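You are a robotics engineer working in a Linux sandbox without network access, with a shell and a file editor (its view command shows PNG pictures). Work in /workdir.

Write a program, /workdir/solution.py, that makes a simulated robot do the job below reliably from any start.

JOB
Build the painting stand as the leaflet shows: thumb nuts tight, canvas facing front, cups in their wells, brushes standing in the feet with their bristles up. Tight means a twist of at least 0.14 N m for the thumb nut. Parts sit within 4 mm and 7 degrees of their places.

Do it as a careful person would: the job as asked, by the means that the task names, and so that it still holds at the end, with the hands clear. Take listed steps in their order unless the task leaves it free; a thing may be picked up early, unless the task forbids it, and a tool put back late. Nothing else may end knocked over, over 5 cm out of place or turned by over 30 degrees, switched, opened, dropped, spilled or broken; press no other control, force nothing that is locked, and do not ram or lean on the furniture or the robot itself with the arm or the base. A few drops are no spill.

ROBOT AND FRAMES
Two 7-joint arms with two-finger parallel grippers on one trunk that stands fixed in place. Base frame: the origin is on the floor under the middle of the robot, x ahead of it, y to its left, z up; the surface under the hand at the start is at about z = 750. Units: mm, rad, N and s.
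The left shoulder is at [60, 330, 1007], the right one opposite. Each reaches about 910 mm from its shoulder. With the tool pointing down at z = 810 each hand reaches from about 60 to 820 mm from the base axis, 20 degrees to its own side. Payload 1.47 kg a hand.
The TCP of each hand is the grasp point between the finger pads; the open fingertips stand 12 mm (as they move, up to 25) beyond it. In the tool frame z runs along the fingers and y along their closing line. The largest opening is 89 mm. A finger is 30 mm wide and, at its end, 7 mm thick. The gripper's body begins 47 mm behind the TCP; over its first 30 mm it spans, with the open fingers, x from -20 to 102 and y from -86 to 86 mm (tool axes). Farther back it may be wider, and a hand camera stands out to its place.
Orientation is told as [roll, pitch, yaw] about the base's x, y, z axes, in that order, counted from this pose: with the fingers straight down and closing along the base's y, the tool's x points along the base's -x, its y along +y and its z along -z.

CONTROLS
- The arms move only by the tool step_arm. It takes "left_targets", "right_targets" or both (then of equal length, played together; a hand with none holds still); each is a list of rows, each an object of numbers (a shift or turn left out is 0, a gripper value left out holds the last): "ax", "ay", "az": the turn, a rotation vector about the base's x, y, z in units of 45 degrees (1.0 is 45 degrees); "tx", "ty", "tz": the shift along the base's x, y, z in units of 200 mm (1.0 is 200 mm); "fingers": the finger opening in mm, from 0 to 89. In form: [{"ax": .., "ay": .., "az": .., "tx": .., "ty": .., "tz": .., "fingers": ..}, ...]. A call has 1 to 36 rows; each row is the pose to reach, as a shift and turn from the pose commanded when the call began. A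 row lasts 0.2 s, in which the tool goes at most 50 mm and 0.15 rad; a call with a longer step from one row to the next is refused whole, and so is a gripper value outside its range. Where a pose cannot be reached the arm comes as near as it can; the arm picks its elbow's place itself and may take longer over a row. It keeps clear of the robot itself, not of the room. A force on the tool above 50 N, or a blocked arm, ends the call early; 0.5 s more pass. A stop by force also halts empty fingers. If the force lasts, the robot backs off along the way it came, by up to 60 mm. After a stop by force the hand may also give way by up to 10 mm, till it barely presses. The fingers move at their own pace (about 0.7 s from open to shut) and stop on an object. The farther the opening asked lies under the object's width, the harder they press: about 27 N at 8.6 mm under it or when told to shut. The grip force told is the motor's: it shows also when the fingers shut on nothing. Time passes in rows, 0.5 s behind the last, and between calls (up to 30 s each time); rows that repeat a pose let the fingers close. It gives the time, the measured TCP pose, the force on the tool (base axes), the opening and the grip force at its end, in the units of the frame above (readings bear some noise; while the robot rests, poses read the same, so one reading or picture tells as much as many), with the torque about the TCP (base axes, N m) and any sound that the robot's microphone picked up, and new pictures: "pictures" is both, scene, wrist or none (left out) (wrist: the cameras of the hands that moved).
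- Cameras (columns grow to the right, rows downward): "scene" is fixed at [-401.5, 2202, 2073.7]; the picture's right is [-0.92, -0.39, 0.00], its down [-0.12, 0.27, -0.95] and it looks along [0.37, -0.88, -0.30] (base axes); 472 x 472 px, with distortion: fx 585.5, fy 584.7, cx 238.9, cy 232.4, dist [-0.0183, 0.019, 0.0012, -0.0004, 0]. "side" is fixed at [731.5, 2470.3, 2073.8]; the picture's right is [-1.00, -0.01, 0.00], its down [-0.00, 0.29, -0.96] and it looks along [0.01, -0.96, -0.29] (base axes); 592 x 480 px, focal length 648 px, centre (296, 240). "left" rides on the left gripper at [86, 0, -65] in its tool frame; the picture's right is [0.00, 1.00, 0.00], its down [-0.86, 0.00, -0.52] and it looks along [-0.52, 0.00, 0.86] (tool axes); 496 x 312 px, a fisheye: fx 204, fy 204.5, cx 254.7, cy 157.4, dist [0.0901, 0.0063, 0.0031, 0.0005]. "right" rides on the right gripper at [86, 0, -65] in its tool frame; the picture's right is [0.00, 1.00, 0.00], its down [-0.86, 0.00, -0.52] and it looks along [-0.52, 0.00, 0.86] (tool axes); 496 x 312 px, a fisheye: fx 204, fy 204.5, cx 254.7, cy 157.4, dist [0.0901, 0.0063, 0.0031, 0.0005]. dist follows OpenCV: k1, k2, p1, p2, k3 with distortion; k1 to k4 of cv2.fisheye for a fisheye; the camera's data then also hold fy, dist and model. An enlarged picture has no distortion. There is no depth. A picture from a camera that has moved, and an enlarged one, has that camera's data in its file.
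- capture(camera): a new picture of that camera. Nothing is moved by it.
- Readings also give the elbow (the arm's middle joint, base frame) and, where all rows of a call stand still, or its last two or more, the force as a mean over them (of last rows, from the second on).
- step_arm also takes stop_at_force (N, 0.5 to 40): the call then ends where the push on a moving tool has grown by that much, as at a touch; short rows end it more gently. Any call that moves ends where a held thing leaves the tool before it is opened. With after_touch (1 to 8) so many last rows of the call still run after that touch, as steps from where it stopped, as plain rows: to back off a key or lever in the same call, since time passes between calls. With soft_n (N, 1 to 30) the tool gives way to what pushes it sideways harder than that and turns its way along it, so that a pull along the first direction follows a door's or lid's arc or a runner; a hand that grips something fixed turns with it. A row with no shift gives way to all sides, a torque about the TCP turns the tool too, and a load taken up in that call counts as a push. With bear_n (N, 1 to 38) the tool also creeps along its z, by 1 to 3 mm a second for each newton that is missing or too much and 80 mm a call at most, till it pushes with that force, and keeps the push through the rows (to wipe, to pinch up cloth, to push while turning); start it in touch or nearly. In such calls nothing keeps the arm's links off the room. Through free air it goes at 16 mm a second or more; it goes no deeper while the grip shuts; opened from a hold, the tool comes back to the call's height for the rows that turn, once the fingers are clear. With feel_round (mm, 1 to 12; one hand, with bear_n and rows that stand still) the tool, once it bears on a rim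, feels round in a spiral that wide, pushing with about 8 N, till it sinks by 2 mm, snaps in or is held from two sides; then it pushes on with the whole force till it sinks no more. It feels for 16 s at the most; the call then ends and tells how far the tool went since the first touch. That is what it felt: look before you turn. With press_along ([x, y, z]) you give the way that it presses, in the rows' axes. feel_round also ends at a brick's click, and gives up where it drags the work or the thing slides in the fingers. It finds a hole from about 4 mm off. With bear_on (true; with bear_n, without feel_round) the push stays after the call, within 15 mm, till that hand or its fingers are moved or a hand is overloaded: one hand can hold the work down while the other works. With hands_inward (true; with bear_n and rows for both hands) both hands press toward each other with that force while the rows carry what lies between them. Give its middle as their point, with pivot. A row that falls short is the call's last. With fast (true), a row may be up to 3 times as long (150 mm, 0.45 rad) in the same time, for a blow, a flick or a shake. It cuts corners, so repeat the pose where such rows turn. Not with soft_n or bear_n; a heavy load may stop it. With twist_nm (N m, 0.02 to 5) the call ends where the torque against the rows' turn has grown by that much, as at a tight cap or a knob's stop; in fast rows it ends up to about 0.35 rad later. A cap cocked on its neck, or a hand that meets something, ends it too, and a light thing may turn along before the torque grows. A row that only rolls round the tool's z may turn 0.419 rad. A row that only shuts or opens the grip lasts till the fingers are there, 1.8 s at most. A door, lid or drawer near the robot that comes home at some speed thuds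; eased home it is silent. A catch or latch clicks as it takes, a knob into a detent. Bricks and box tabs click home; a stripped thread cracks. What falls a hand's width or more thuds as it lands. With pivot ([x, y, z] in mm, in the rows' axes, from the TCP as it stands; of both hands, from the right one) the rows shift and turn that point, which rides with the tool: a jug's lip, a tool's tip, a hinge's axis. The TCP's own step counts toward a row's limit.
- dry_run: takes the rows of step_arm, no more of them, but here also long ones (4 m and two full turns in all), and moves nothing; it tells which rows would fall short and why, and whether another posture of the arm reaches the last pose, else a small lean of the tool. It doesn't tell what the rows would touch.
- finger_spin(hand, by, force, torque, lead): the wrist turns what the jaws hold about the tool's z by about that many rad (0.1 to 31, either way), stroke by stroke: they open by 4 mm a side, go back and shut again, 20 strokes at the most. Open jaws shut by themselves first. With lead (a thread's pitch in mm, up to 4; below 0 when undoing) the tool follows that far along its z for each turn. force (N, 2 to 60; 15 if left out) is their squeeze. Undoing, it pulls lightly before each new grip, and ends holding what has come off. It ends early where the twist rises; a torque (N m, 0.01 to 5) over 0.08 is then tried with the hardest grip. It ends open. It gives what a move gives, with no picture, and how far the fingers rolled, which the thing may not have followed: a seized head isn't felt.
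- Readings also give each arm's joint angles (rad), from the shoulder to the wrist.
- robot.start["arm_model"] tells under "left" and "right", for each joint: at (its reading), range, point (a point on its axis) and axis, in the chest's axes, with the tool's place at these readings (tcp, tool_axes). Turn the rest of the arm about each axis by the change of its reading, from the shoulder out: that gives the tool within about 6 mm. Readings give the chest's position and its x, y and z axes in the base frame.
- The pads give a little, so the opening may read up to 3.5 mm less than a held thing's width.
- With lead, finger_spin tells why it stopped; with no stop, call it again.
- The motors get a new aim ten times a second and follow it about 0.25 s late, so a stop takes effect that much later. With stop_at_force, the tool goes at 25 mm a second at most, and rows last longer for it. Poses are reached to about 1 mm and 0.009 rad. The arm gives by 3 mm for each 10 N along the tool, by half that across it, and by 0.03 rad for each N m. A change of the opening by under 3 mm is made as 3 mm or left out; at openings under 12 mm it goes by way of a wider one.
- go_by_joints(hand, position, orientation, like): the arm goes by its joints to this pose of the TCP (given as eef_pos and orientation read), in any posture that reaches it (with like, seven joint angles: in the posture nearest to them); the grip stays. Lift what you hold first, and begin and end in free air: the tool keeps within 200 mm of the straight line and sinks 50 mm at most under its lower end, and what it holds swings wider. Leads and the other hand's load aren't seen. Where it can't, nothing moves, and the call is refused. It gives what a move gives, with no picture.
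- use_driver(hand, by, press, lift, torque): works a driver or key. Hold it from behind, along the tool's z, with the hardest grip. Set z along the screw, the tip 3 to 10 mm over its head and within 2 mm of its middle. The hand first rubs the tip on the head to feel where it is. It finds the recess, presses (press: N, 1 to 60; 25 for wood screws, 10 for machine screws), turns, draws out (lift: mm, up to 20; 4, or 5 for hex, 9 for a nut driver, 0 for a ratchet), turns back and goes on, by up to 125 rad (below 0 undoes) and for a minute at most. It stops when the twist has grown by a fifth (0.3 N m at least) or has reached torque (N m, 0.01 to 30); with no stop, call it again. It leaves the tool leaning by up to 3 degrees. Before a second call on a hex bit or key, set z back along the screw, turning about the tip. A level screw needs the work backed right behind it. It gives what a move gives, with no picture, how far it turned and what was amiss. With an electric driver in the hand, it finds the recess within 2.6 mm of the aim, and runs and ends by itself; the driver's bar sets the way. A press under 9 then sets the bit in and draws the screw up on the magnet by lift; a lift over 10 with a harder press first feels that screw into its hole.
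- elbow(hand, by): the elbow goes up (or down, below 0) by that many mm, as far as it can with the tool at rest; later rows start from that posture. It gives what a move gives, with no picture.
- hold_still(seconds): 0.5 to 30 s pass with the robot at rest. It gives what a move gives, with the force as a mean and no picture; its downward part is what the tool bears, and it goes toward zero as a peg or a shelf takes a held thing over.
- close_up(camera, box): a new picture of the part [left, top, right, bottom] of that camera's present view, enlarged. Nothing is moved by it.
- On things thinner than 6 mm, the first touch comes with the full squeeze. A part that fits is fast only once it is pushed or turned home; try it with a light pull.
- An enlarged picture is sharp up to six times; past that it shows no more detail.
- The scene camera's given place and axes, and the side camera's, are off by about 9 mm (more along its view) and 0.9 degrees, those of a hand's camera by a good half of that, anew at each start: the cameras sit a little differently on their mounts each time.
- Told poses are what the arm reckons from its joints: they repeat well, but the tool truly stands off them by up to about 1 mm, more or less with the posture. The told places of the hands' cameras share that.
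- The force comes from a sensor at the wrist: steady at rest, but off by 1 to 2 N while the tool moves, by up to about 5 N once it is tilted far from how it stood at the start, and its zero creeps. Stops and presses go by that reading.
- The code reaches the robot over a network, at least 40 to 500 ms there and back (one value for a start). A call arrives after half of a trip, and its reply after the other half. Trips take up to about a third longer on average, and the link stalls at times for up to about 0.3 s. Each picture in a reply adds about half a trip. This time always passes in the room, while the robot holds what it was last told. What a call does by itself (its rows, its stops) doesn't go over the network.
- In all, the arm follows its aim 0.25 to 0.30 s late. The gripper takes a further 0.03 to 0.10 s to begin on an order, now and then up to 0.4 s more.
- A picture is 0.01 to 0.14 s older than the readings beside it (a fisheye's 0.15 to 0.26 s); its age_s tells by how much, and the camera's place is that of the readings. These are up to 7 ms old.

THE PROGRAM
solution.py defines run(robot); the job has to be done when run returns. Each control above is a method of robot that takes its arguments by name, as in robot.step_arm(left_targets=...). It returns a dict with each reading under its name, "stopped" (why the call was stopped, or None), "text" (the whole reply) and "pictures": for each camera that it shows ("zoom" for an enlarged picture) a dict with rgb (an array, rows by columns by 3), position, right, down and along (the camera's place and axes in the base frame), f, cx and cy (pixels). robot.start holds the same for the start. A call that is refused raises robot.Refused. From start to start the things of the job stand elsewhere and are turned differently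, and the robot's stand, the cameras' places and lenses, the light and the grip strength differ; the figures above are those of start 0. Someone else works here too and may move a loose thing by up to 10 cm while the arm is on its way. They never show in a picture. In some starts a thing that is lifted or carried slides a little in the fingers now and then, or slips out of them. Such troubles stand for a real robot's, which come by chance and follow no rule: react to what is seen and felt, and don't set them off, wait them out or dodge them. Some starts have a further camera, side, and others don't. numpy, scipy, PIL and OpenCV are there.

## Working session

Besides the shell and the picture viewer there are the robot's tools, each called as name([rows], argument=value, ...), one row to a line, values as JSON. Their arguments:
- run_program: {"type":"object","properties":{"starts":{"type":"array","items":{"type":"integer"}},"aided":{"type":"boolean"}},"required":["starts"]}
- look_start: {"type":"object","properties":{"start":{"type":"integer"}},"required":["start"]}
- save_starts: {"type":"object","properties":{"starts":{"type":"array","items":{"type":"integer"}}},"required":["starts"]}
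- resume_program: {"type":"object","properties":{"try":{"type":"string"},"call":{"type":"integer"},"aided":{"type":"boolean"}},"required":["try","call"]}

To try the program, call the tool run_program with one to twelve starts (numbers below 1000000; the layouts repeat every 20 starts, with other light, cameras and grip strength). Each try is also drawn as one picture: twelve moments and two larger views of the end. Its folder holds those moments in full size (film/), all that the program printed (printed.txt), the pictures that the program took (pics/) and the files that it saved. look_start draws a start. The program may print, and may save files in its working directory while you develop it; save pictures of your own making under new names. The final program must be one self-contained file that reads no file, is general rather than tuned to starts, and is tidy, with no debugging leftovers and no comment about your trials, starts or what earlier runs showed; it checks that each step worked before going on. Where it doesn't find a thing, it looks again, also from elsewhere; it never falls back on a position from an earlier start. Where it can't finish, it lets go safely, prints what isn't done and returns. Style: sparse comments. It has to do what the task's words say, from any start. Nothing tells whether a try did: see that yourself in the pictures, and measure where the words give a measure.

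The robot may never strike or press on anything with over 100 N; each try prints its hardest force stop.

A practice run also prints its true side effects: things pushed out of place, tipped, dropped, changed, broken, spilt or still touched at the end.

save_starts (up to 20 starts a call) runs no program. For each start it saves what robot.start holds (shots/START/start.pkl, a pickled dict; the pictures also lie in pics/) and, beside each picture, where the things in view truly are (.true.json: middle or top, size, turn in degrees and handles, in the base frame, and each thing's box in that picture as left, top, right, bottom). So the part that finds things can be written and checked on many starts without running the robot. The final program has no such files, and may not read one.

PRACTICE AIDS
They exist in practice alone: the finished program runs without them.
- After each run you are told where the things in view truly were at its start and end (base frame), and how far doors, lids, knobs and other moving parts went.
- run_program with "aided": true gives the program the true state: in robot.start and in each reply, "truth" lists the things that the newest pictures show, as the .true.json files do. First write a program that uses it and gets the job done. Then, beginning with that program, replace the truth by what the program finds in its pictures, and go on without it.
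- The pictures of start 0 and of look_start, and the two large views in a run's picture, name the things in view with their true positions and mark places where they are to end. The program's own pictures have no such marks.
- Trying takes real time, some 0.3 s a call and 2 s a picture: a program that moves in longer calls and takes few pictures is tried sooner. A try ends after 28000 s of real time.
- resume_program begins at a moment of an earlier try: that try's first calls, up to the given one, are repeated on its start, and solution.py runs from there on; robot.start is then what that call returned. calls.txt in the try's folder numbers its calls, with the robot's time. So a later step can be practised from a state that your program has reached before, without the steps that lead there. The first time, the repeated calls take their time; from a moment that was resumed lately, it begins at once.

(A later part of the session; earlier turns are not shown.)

```bash
cd /workdir && wc -l src/*.py && ls
```

```text
   169 src/00_head.py
   120 src/10_shape.py
   131 src/15_kinds.py
    25 src/20_paint.py
   214 src/30_fit.py
   267 src/35_find.py
   117 src/36_hunt.py
   145 src/40_kin.py
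   125 src/45_arm.py
   375 src/50_plan.py
   271 src/60_look.py
   258 src/70_act.py
   276 src/75_shift.py
   360 src/80_job.py
  2853 total
build.py
d0000_after.jpg
dev.py
dims.py
dr.py
e0.py
e1.py
e2.py
e3.py
e4.py
e5.py
explib.py
f1.txt
f2.txt
fake.py
h1.py
h2.py
lost.py
mont.py
off.py
p.py
pics
rect.py
rigs
runs
shots
slips.py
sm.py
solution.py
src
src_015
src_016
src_017
src_018
src_024
start0
sub.py
t_all.sh
t_beam.py
t_cup.py
t_drop.py
t_fat.py
t_grp.py
t_h.py
t_nut.py
t_p.py
t_plan.py
t_rec.py
t_rim.py
t_see.py
t_watch.py
t_way.py
tl.py
tx.py
v
vv.py
```

```bash
cd /workdir && cat src/00_head.py src/10_shape.py src/15_kinds.py
```

```text
"""Builds the painting stand of the leaflet with two arms and their hand cameras.

Lengths are in mm, angles in rad, forces in N. A pose is a 4 x 4 matrix in the base frame.
"""
import contextlib
import copy
import functools
import itertools

import cv2
import numpy as np
from scipy.sparse.csgraph import dijkstra
from scipy.spatial.transform import Rotation

HANDS = ('left', 'right')
X, Y, Z = np.eye(3)
DEG = np.pi / 180


# ---------------------------------------------------------------- geometry

def turn(vector):
    return cv2.Rodrigues(np.asarray(vector, float))[0]


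def turn_of(R):
    return Rotation.from_matrix(R[:3, :3]).as_rotvec()


def pose(p=(0, 0, 0), R=None):
    T = np.eye(4)
    T[:3, 3] = p
    if R is not None:
        T[:3, :3] = R
    return T


def spin(vector):
    return pose(R=turn(vector))


def inv(T):
    return pose(-T[:3, :3].T @ T[:3, 3], T[:3, :3].T)


def apply(T, points):
    return np.asarray(points, float) @ T[:3, :3].T + T[:3, 3]


def nudged(T, twist):
    """T shifted and turned about its own origin, both in base axes."""
    return pose(T[:3, 3] + twist[:3], turn(twist[3:]) @ T[:3, :3])


def twist_between(A, B):
    return np.r_[B[:3, 3] - A[:3, 3], turn_of(B[:3, :3] @ A[:3, :3].T)]


def norm(v):
    return np.linalg.norm(v, axis=-1)


def unit(v):
    v = np.asarray(v, float)
    return v / (norm(v)[..., None] + 1e-12)


def cross(a, b):
    return a[..., [1, 2, 0]] * b[..., [2, 0, 1]] - a[..., [2, 0, 1]] * b[..., [1, 2, 0]]


def angle(a, b):
    return np.arccos(np.clip(np.sum(unit(a) * unit(b), axis=-1), -1, 1))


CORNERS = np.array(list(itertools.product((-1., 1.), repeat=3)))


class Boxes:
    """A set of oriented boxes."""

    def __init__(self, centre=(), half=(), axes=None):
        self.centre = np.asarray(centre, float).reshape(-1, 3)
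        self.half = np.asarray(half, float).reshape(-1, 3)
        self.axes = np.tile(np.eye(3), (len(self.half), 1, 1)) if axes is None else np.asarray(axes)

    @staticmethod
    def spans(*spans):
        s = np.array(spans, float).reshape(-1, 3, 2)
        return Boxes(s.mean(2), np.abs(s[..., 1] - s[..., 0]) / 2)

    @staticmethod
    def join(sets):
        sets = [Boxes()] + list(sets)
        return Boxes(*(np.concatenate([getattr(s, k) for s in sets]) for k in ('centre', 'half', 'axes')))

    def __len__(self):
        return len(self.half)

    def __add__(self, other):
        return Boxes.join([self, other])

    def __getitem__(self, which):
        return Boxes(self.centre[which], self.half[which], self.axes[which].reshape(-1, 3, 3))

    def at(self, T):
        return Boxes(apply(T, self.centre), self.half, T[:3, :3] @ self.axes)

    def grown(self, by):
        return Boxes(self.centre, np.maximum(self.half + by, 0.01), self.axes)

    def corners(self):
        return (self.centre[:, None] + (CORNERS * self.half[:, None]) @ self.axes.transpose(0, 2, 1)).reshape(-1, 3)

    def distance(self, points):
        """From each point to each box."""
        local = (np.asarray(points)[None] - self.centre[:, None]) @ self.axes
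        return norm(np.maximum(np.abs(local) - self.half[:, None], 0)).T

    def crossings(self, points, eye):
        """Per box, point and axis: at what share of the way to the eye the box's two faces are passed."""
        start = (points[None] - self.centre[:, None]) @ self.axes
        ray = (eye - points)[None] @ self.axes
        ray[np.abs(ray) < 1e-9] = 1e-9
        a, b = (-self.half[:, None] - start) / ray, (self.half[:, None] - start) / ray
        return np.minimum(a, b), np.maximum(a, b)

    def hides(self, points, eye):
        if not len(self) or not len(points):
            return np.zeros(len(points), bool)
        enter, leave = self.crossings(points, eye)
        enter = enter.max(2)
        return ((leave.min(2) > np.maximum(enter, 0)) & (enter < 1)).any(0)

    def first_hits(self, points, eye):
        """Per point, the height at which a look at it from the eye first meets a box, and the number of that face."""
        share, face = np.zeros((2, len(points)))
        for k in range(len(self)):
            (enter,), (leave,) = self[[k]].crossings(points, eye)
            last = functools.reduce(np.minimum, leave.T)
            nearer = (last > functools.reduce(np.maximum, enter.T, share)) & (last < 1)
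            share[nearer], face[nearer] = last[nearer], 3 * k + leave[nearer].argmin(1)
        return points[:, 2] + share * (eye[2] - points[:, 2]), face

    def gaps(self, other, limit=40.0):
        """Per box, a lower bound of its distance to the other set; below 0 where they overlap."""
        out = np.full(len(self), float(limit))
        if not len(self) or not len(other):
            return out
        i, j = np.nonzero(other.distance(self.centre) - norm(self.half)[:, None] < limit)
        if not len(i):
            return out
        A, a, b = self.axes[i].transpose(0, 2, 1), self.half[i], other.half[j]
        R = A @ other.axes[j]
        t = np.einsum('nij,nj->ni', A, other.centre[j] - self.centre[i])
        M = np.abs(R)
        gap = np.maximum((np.abs(t) - a - np.einsum('nij,nj->ni', M, b)).max(1),
                         (np.abs(np.einsum('ni,nij->nj', t, R)) - b - np.einsum('ni,nij->nj', a, M)).max(1))
        p, q = [1, 2, 0], [2, 0, 1]
        across = (np.abs(t[:, q, None] * R[:, p] - t[:, p, None] * R[:, q])
                  - a[:, p, None] * M[:, q] - a[:, q, None] * M[:, p]
                  - b[:, None, p] * M[:, :, q] - b[:, None, q] * M[:, :, p])
        length = np.sqrt(np.maximum(1 - R ** 2, 1e-12))
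        gap = np.maximum(gap, np.where(length > 0.05, across / length, -1e9).max((1, 2)))
        np.minimum.at(out, i, gap)
        return out

    def gap(self, other, limit=40.0):
        return self.gaps(other, limit).min(initial=limit)


# ---------------------------------------------------------------- shapes

BEVEL = 0.5


class Shape:
    """What a part fills (boxes) and shows (edges), in its own frame."""

    def __init__(self, paint, step=2.5):
        self.paint, self.step = paint, step
        self.solid = Boxes()
        self.opaque = Boxes()
        self.rows = []
        self.tubes = []

    def fill(self, *spans):
        self.solid += Boxes.spans(*spans)
        self.opaque += Boxes.spans(*spans).grown(-0.15)
        return self

    def edge(self, a, b, n1, n2, depth, hole=False, count=None):
        a, b = np.array(a, float), np.array(b, float)
        length = norm(b - a)
        count = count or int(np.clip(round(length / self.step), 5, 48))
        margin = min(1.0, 0.2 * length) / length
        weight = 1.5 if hole else np.sqrt(length / count / self.step)
        for t in np.linspace(margin, 1 - margin, count):
            self.rows.append(np.r_[a + t * (b - a), (b - a) / length, n1, n2, depth, hole, weight])

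    def prism(self, outline, axis, low, high, sides=True):
        """Edges of a counter-clockwise outline drawn out along an axis."""
        u, v, w = np.roll(np.eye(3), -axis - 1, 0)
        points = [a * u + b * v for a, b in outline]
        for before, a, b in zip(points[-1:] + points, points, points[1:] + points[:1]):
            normal, previous = unit(cross(b - a, w)), unit(cross(a - before, w))
            for level, cap in ((low, -w), (high, w)):
                self.edge(a + level * w, b + level * w, cap, normal, high - low)
            if sides and cross(previous, normal) @ w > 0:
                self.edge(a + low * w, a + high * w, previous, normal, min(norm(b - a), norm(a - before)))
        return self

    def slab(self, x, y, z):
        self.prism([(x[0], y[0]), (x[1], y[0]), (x[1], y[1]), (x[0], y[1])], 2, *z)
        return self.fill((x, y, z))

    def slot(self, x, y, size, *levels):
        """Rims of a rectangular hole; a level is (z, the side that the face looks to)."""
        a, b = size[0] / 2, size[1] / 2
        for z, side in levels:
            for s in (-1, 1):
                self.edge((x + s * a, y - b, z), (x + s * a, y + b, z), side * Z, -s * X, 99, True)
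                self.edge((x - a, y + s * b, z), (x + a, y + s * b, z), side * Z, -s * Y, 99, True)
        return self

    def ring(self, x, y, radius, *levels, hole=True, depth=99, count=20):
        for z, side in levels:
            for t in np.arange(count) * 2 * np.pi / count:
                out = np.array([np.cos(t), np.sin(t), 0])
                self.rows.append(np.r_[np.array([x, y, z]) + radius * out, cross(Z, out), side * Z,
                                       -out if hole else out, depth, hole, 1.5 if hole else 1.0])
        return self

    def band(self, z, radius):
        """The line round a rod at which its paint ends."""
        for t in np.arange(0, 360, 15) * DEG:
            out = np.array([np.cos(t), np.sin(t), 0])
            self.rows.append(np.r_[radius * out + z * Z, cross(Z, out), out, 5 * Z, 99, True, 1.0])
        return self

    def tube(self, low, high, radius, top=None, painted=True):
        self.tubes.append((low, high, radius, radius if top is None else top, painted))
        return self

    def done(self):
        self.table = np.array(self.rows).reshape(-1, 15)
        corners = self.solid.corners()
        self.low, self.high = corners.min(0), corners.max(0)
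        points = np.random.default_rng(0).uniform(self.low, self.high, (400, 3))
        self.core = points[self.opaque.distance(points).min(1) == 0][:80]
        return self

    def scaled(self, scale):
        shape = copy.copy(self)
        shape.table = np.c_[self.table[:, :3] * scale, self.table[:, 3:]]
        shape.opaque = Boxes(self.opaque.centre * scale, self.opaque.half * scale)
        return shape

    def seen_from(self, eye, focal):
        """Edge points facing the eye: places, tangents, outward sides, weights, and
        kinds (0 outline, 1 crease, 2 rim of a hole, 3 outline of another colour)."""
        t = self.table
        way = eye - t[:, :3]
        far = norm(way)
        f1, f2 = (way * t[:, 6:9]).sum(1) / far, (way * t[:, 9:12]).sum(1) / far
        hole = t[:, 13] > 0
        crease = (np.minimum(f1, f2) > 0) & ~hole
        narrow = np.minimum(f1, f2) * t[:, 12] * focal / far < 5
        keep = np.where(hole, f1 > 0.15, (np.maximum(f1, f2) > 0) & ~(crease & narrow))
        kind = np.where(hole, 2, crease * 1)
        out = t[:, 6:9] + t[:, 9:12]
        graze = unit(cross(way, t[:, 3:6]))
        graze = np.where(crease[:, None], unit(out), graze * np.sign((graze * out).sum(1))[:, None])
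        P = t[:, :3] + BEVEL * (graze - out) * ~hole[:, None]
        parts = [(P[keep], t[keep, 3:6], out[keep], t[keep, 14], kind[keep])]
        reach = np.hypot(eye[0], eye[1])
        for low, high, r0, r1, painted in self.tubes:
            if reach > 1.5 * r0:
                s = np.linspace(0.08, 0.92, int(np.clip((high - low) / self.step * 1.5, 4, 30)))
                for side in (-1, 1):
                    t = np.arctan2(eye[1], eye[0]) + side * np.arccos(r0 / reach)
                    out = np.array([np.cos(t), np.sin(t), 0])
                    a, b = r0 * out + low * Z, r1 * out + high * Z
                    ones = np.ones((len(s), 1))
                    parts.append((a + s[:, None] * (b - a), ones * unit(b - a), ones * out, ones[:, 0],
                                  np.full(len(s), 0 if painted else 3)))
        P, tangent, out, weight, kind = (np.concatenate(c) for c in zip(*parts))
        keep = ~self.opaque.hides(P + 0.4 * out, eye)
        return P[keep], tangent[keep], out[keep], weight[keep], kind[keep]


def rotations(axis, count, flip=None):
    turns = [spin(axis * 2 * np.pi * k / count) for k in range(count)]
    return turns + ([T @ spin(flip * np.pi) for T in turns] if flip is not None else [])


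class Kind(Shape):
    """A part of the kit. Its frame lies as the stand's does once it is built in:
    x to the back, y to the left, z up."""

    def __init__(self, name, paint, grams, turns=(np.eye(4),), rests=(Z,), step=2.5):
        super().__init__(paint, step)
        self.name, self.weight, self.turns, self.rests = name, grams / 102, list(turns), rests
        self.pinches, self.props = [], Boxes()
        self.round = len(self.turns) >= 12
        self.handle, self.upright, self.play = np.zeros(3), 0.0, (0.3, 0.3, 0.3, 0.003, 0.003, 0.005)
        self.heart, self.aside, self.perch = np.zeros(3), np.zeros(3), 0.0

    def fancy(self, grasps, middles):
        """What speaks against these grasps for building it in."""
        coaxial = (1 + grasps[..., 2, 2]) * 50 + norm(grasps[..., :2, 3])
        return norm(middles - self.handle) / 35 + self.upright * coaxial

    def way(self, T):
        """The level direction in which it is longest at this pose."""
        return unit(T[:3, np.argmax((self.high - self.low) * norm(T[:2, :3].T))] * (1, 1, 0))

    def props_at(self, T):
        way = self.way(T)
        return self.props.at(pose(T[:3, 3], np.c_[way, cross(Z, way), Z]))

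    def pinch(self, axis, *faces):
        """The fingers may close along this axis on these spans."""
        self.pinches.append((axis, Boxes.spans(*faces)))
        return self

    def bar(self, x, y, z, *axes):
        for axis in axes:
            self.pinch(axis, (x, y, z))
        return self.slab(x, y, z)

    def disc(self, radius, low, high):
        for a in (0, 30 * DEG, 60 * DEG):
            self.solid += Boxes([(0, 0, (low + high) / 2)], [(radius, 0.27 * radius, (high - low) / 2)]).at(spin(a * Z))
            self.solid += Boxes([(0, 0, (low + high) / 2)], [(0.27 * radius, radius, (high - low) / 2)]).at(spin(a * Z))
        for a in (0, 45 * DEG):
            self.opaque += Boxes([(0, 0, (low + high) / 2)], [(0.7 * radius, 0.7 * radius, (high - low) / 2 - 0.1)]).at(spin(a * Z))
        return self


POST_Y, FOOT_Y, WELL_Y, BRUSH_X, BEAM_TOP, SHOULDER, GROOVE = 66.0, 100.0, 102.0, -64.0, 32.0, 89.0, -1.0


def kit():
    both = (-1, 1)
    beam = Kind('beam', 'beech', 200)
    a, b = FOOT_Y - 9.3, FOOT_Y + 9.3
    beam.prism([(-120, 0), (120, 0), (120, 32), (b, 32), (b, 12), (a, 12), (a, 32), (-a, 32), (-a, 12), (-b, 12),
                (-b, 32), (-120, 32)], 0, -24, 24)
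    beam.fill(*[((-24, 24), y, (0, 32)) for y in ((-a, a), (b, 120), (-120, -b))], ((-24, 24), (-120, 120), (0, 12)))
    beam.slot(0, 0, (8.5, 20.5), (32, 1))

    post = Kind('post', 'beech', 22, rotations(Z, 4), (X,)).bar((-6, 6), (-6, 6), (-111, SHOULDER), 0)
    post.tube(SHOULDER, 111, 3, painted=False).ring(0, 0, 3, (111, 1), hole=False, count=12)
    post.solid += Boxes.spans(((-3, 3), (-3, 3), (SHOULDER, 111)))
    post.opaque += Boxes.spans(((-2.1, 2.1), (-2.1, 2.1), (SHOULDER, 110.8)))

    foot = Kind('foot', 'beech', 42, rests=(Z, Y, X))
    foot.prism([(-13, -80), (13, -80), (13, 80), (-13, 80), (-13, 24.4), (-0.7, 24.4), (-0.7, -24.4), (-13, -24.4)],
               1, -9, 9).ring(BRUSH_X, 0, 3.8, (13, 1))
    legs = [(x, (-9, 9), (-13, 13)) for x in ((-80, -24.4), (24.4, 80))]
    bridge = ((-24.4, 24.4), (-9, 9), (-0.7, 13))
    foot.fill(bridge, *legs).pinch(1, bridge, *legs).pinch(2, legs[0]).pinch(2, legs[1])

    block = Kind('block', 'walnut', 18, rotations(Z, 4, X), step=2.0).bar((-16, 16), (-16, 16), (-15, 15), 0, 2)
    block.slot(0, 0, (12.8, 12.8), (15, 1), (-15, -1))

    faces = ((7, 1), (-7, -1))
    ledge = Kind('ledge', 'beech', 100, rests=(Z, X)).bar((-27.5, 27.5), (-124, 124), (-7, 7), 0, 2)
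    ledge.pinch(0, ((-27.5, -20), (-50, 50), (GROOVE + 1, 7)))
    ledge.solid = Boxes.spans(((-27.5, 27.5), (-124, 124), (-7, GROOVE)), ((-27.5, -20), (-76, 76), (-7, 7)),
                              ((-3, 27.5), (-76, 76), (-7, 7)), *[((-27.5, 27.5), (s * 76, s * 124), (-7, 7)) for s in both])
    ledge.slot(5.5, 0, (9.1, 21.1), *faces).slot(-11.5, 0, (17, 152), (7, 1))
    clamp = Kind('clamp', 'cherry', 70, rests=(Z, X)).bar((-24.5, 24.5), (-84, 84), (-7, 7), 0, 2)
    clamp.slot(12.5, 0, (9, 21), *faces).slot(-4.5, 0, (17, 152), (-7, -1))
    rail = Kind('rail', 'beech', 30, rotations(Z, 2, X), (Z, X)).bar((-12, 12), (-84, 84), (-6, 6), 0, 2)
    rail.slot(0, 0, (9, 21), (6, 1), (-6, -1))
    for side in both:
        beam.slot(0, side * POST_Y, (12.1, 12.1), (32, 1))
        ledge.slot(5.5, side * POST_Y, (12.6, 12.6), *faces).ring(-0.5, side * WELL_Y, 15.4, (7, 1), count=32)
        clamp.slot(12.5, side * POST_Y, (12.6, 12.6), *faces)
        rail.ring(0, side * POST_Y, 3.6, (6, 1), (-6, -1))

    canvas = Kind('canvas', 'linen', 60, rests=(Z, X, Y), step=4).bar((-8, 8), (-75, 75), (-50, 50), 0)
    mast = Kind('mast', 'cherry', 25, rotations(Z, 2, X), (X, Y)).bar((-4, 4), (-10, 10), (-120, 120), 0, 1)

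    washer = Kind('washer', 'steel', 8, rotations(Z, 24, X), step=1.5).disc(10, -2, 2)
    washer.ring(0, 0, 10, (2, 1), (-2, -1), hole=False, depth=4, count=32).ring(0, 0, 3.6, (2, 1), (-2, -1))
    washer.pinch(0, ((-10, 10), (-1, 1), (-2, 2)))

    nut = Kind('nut', 'brass', 45, rotations(Z, 12), (Z, X), 1.5).disc(13, -2, 7.5).disc(8, -7.5, -2)
    nut.prism([(13.5 * np.cos(t), 13.5 * np.sin(t)) for t in (np.arange(12) + 0.5) * 30 * DEG], 2, -2, 7.5, False)
    nut.ring(0, 0, 3.2, (7.5, 1), (-7.5, -1)).ring(0, 0, 8, (-7.5, -1), hole=False, depth=5)
    nut.tube(-2, 7.5, 13.2).tube(-7.5, -2, 8)
    nut.pinch(0, ((-13, 13), (-3, 3), (-2, 7.5))).pinch(0, ((-8, 8), (-3, 3), (-7.5, -2)))

    cup = Kind('cup', 'steel', 10, rotations(Z, 24), (Z, X), 2.0).disc(15, -14, 14).tube(-14, 14, 15)
    cup.ring(0, 0, 15, (-14, -1), hole=False, count=32).ring(0, 0, 14.7, (14, 1), count=48)
    cup.pinch(0, ((-15, 15), (-1, 1), (-14, 14)))

    brush = Kind('brush', 'red', 6, rotations(Z, 24), (X,)).fill(((-3.6, 3.6), (-3.6, 3.6), (-65, 65)))
    brush.opaque = Boxes.spans(((-2.4, 2.4), (-2.4, 2.4), (-64, 48)))
    brush.tube(-63, 24.7, 3.5).band(24.7, 3.5).tube(24.7, 46.7, 3.5, 2.8, False).tube(54, 63, 2.6, 0.5, False)
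    brush.ring(0, 0, 3.2, (-65, -1), hole=False, count=10).pinch(0, ((-3.6, 3.6), (-1, 1), (-65, 26)))
    beam.play, post.play = (1.2, 1.2, 1.0, 0.003, 0.003, 0.003), (0.2, 0.2, 0.3, 0.0015, 0.0015, 0.006)
    canvas.play = brush.play = (0.8, 0.8, 0.4, 0.005, 0.015, 0.01)
    block.play = nut.play = washer.play = (0.4, 0.4, 0.4, 0.01, 0.01, 0.05)
    post.handle, brush.handle, nut.upright = -45 * Z, -15 * Z, 10.0
    canvas.props = Boxes.spans(*[((-41, 41), (s * 8.5, s * 15), (-50, -37)) for s in both])
    post.props = mast.props = Boxes.spans(*[((s * 64, s * 75), (-24, 24), (-13, -5)) for s in both])
    brush.props = Boxes.spans(*[((s * 25, s * 35), (-9.5, 9.5), (-10, 3)) for s in both])
    washer.props = Boxes.spans(((-4, 4), (-4, 4), (-9, -2)))
    post.heart, brush.heart, canvas.aside = -11 * Z, -18 * Z, -16 * X
    post.perch = mast.perch = washer.perch = brush.perch = 7.0
    return {k.name: k.done() for k in (beam, post, foot, block, ledge, canvas, clamp, rail, mast, washer, nut, cup, brush)}


KIT = kit()
STOCK = [KIT[name] for name in ('ledge', 'clamp', 'canvas', 'mast', 'post', 'post', 'foot', 'foot', 'rail', 'block',
                                'block', 'brush', 'brush', 'nut', 'nut', 'cup', 'cup', 'washer', 'washer')]
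```

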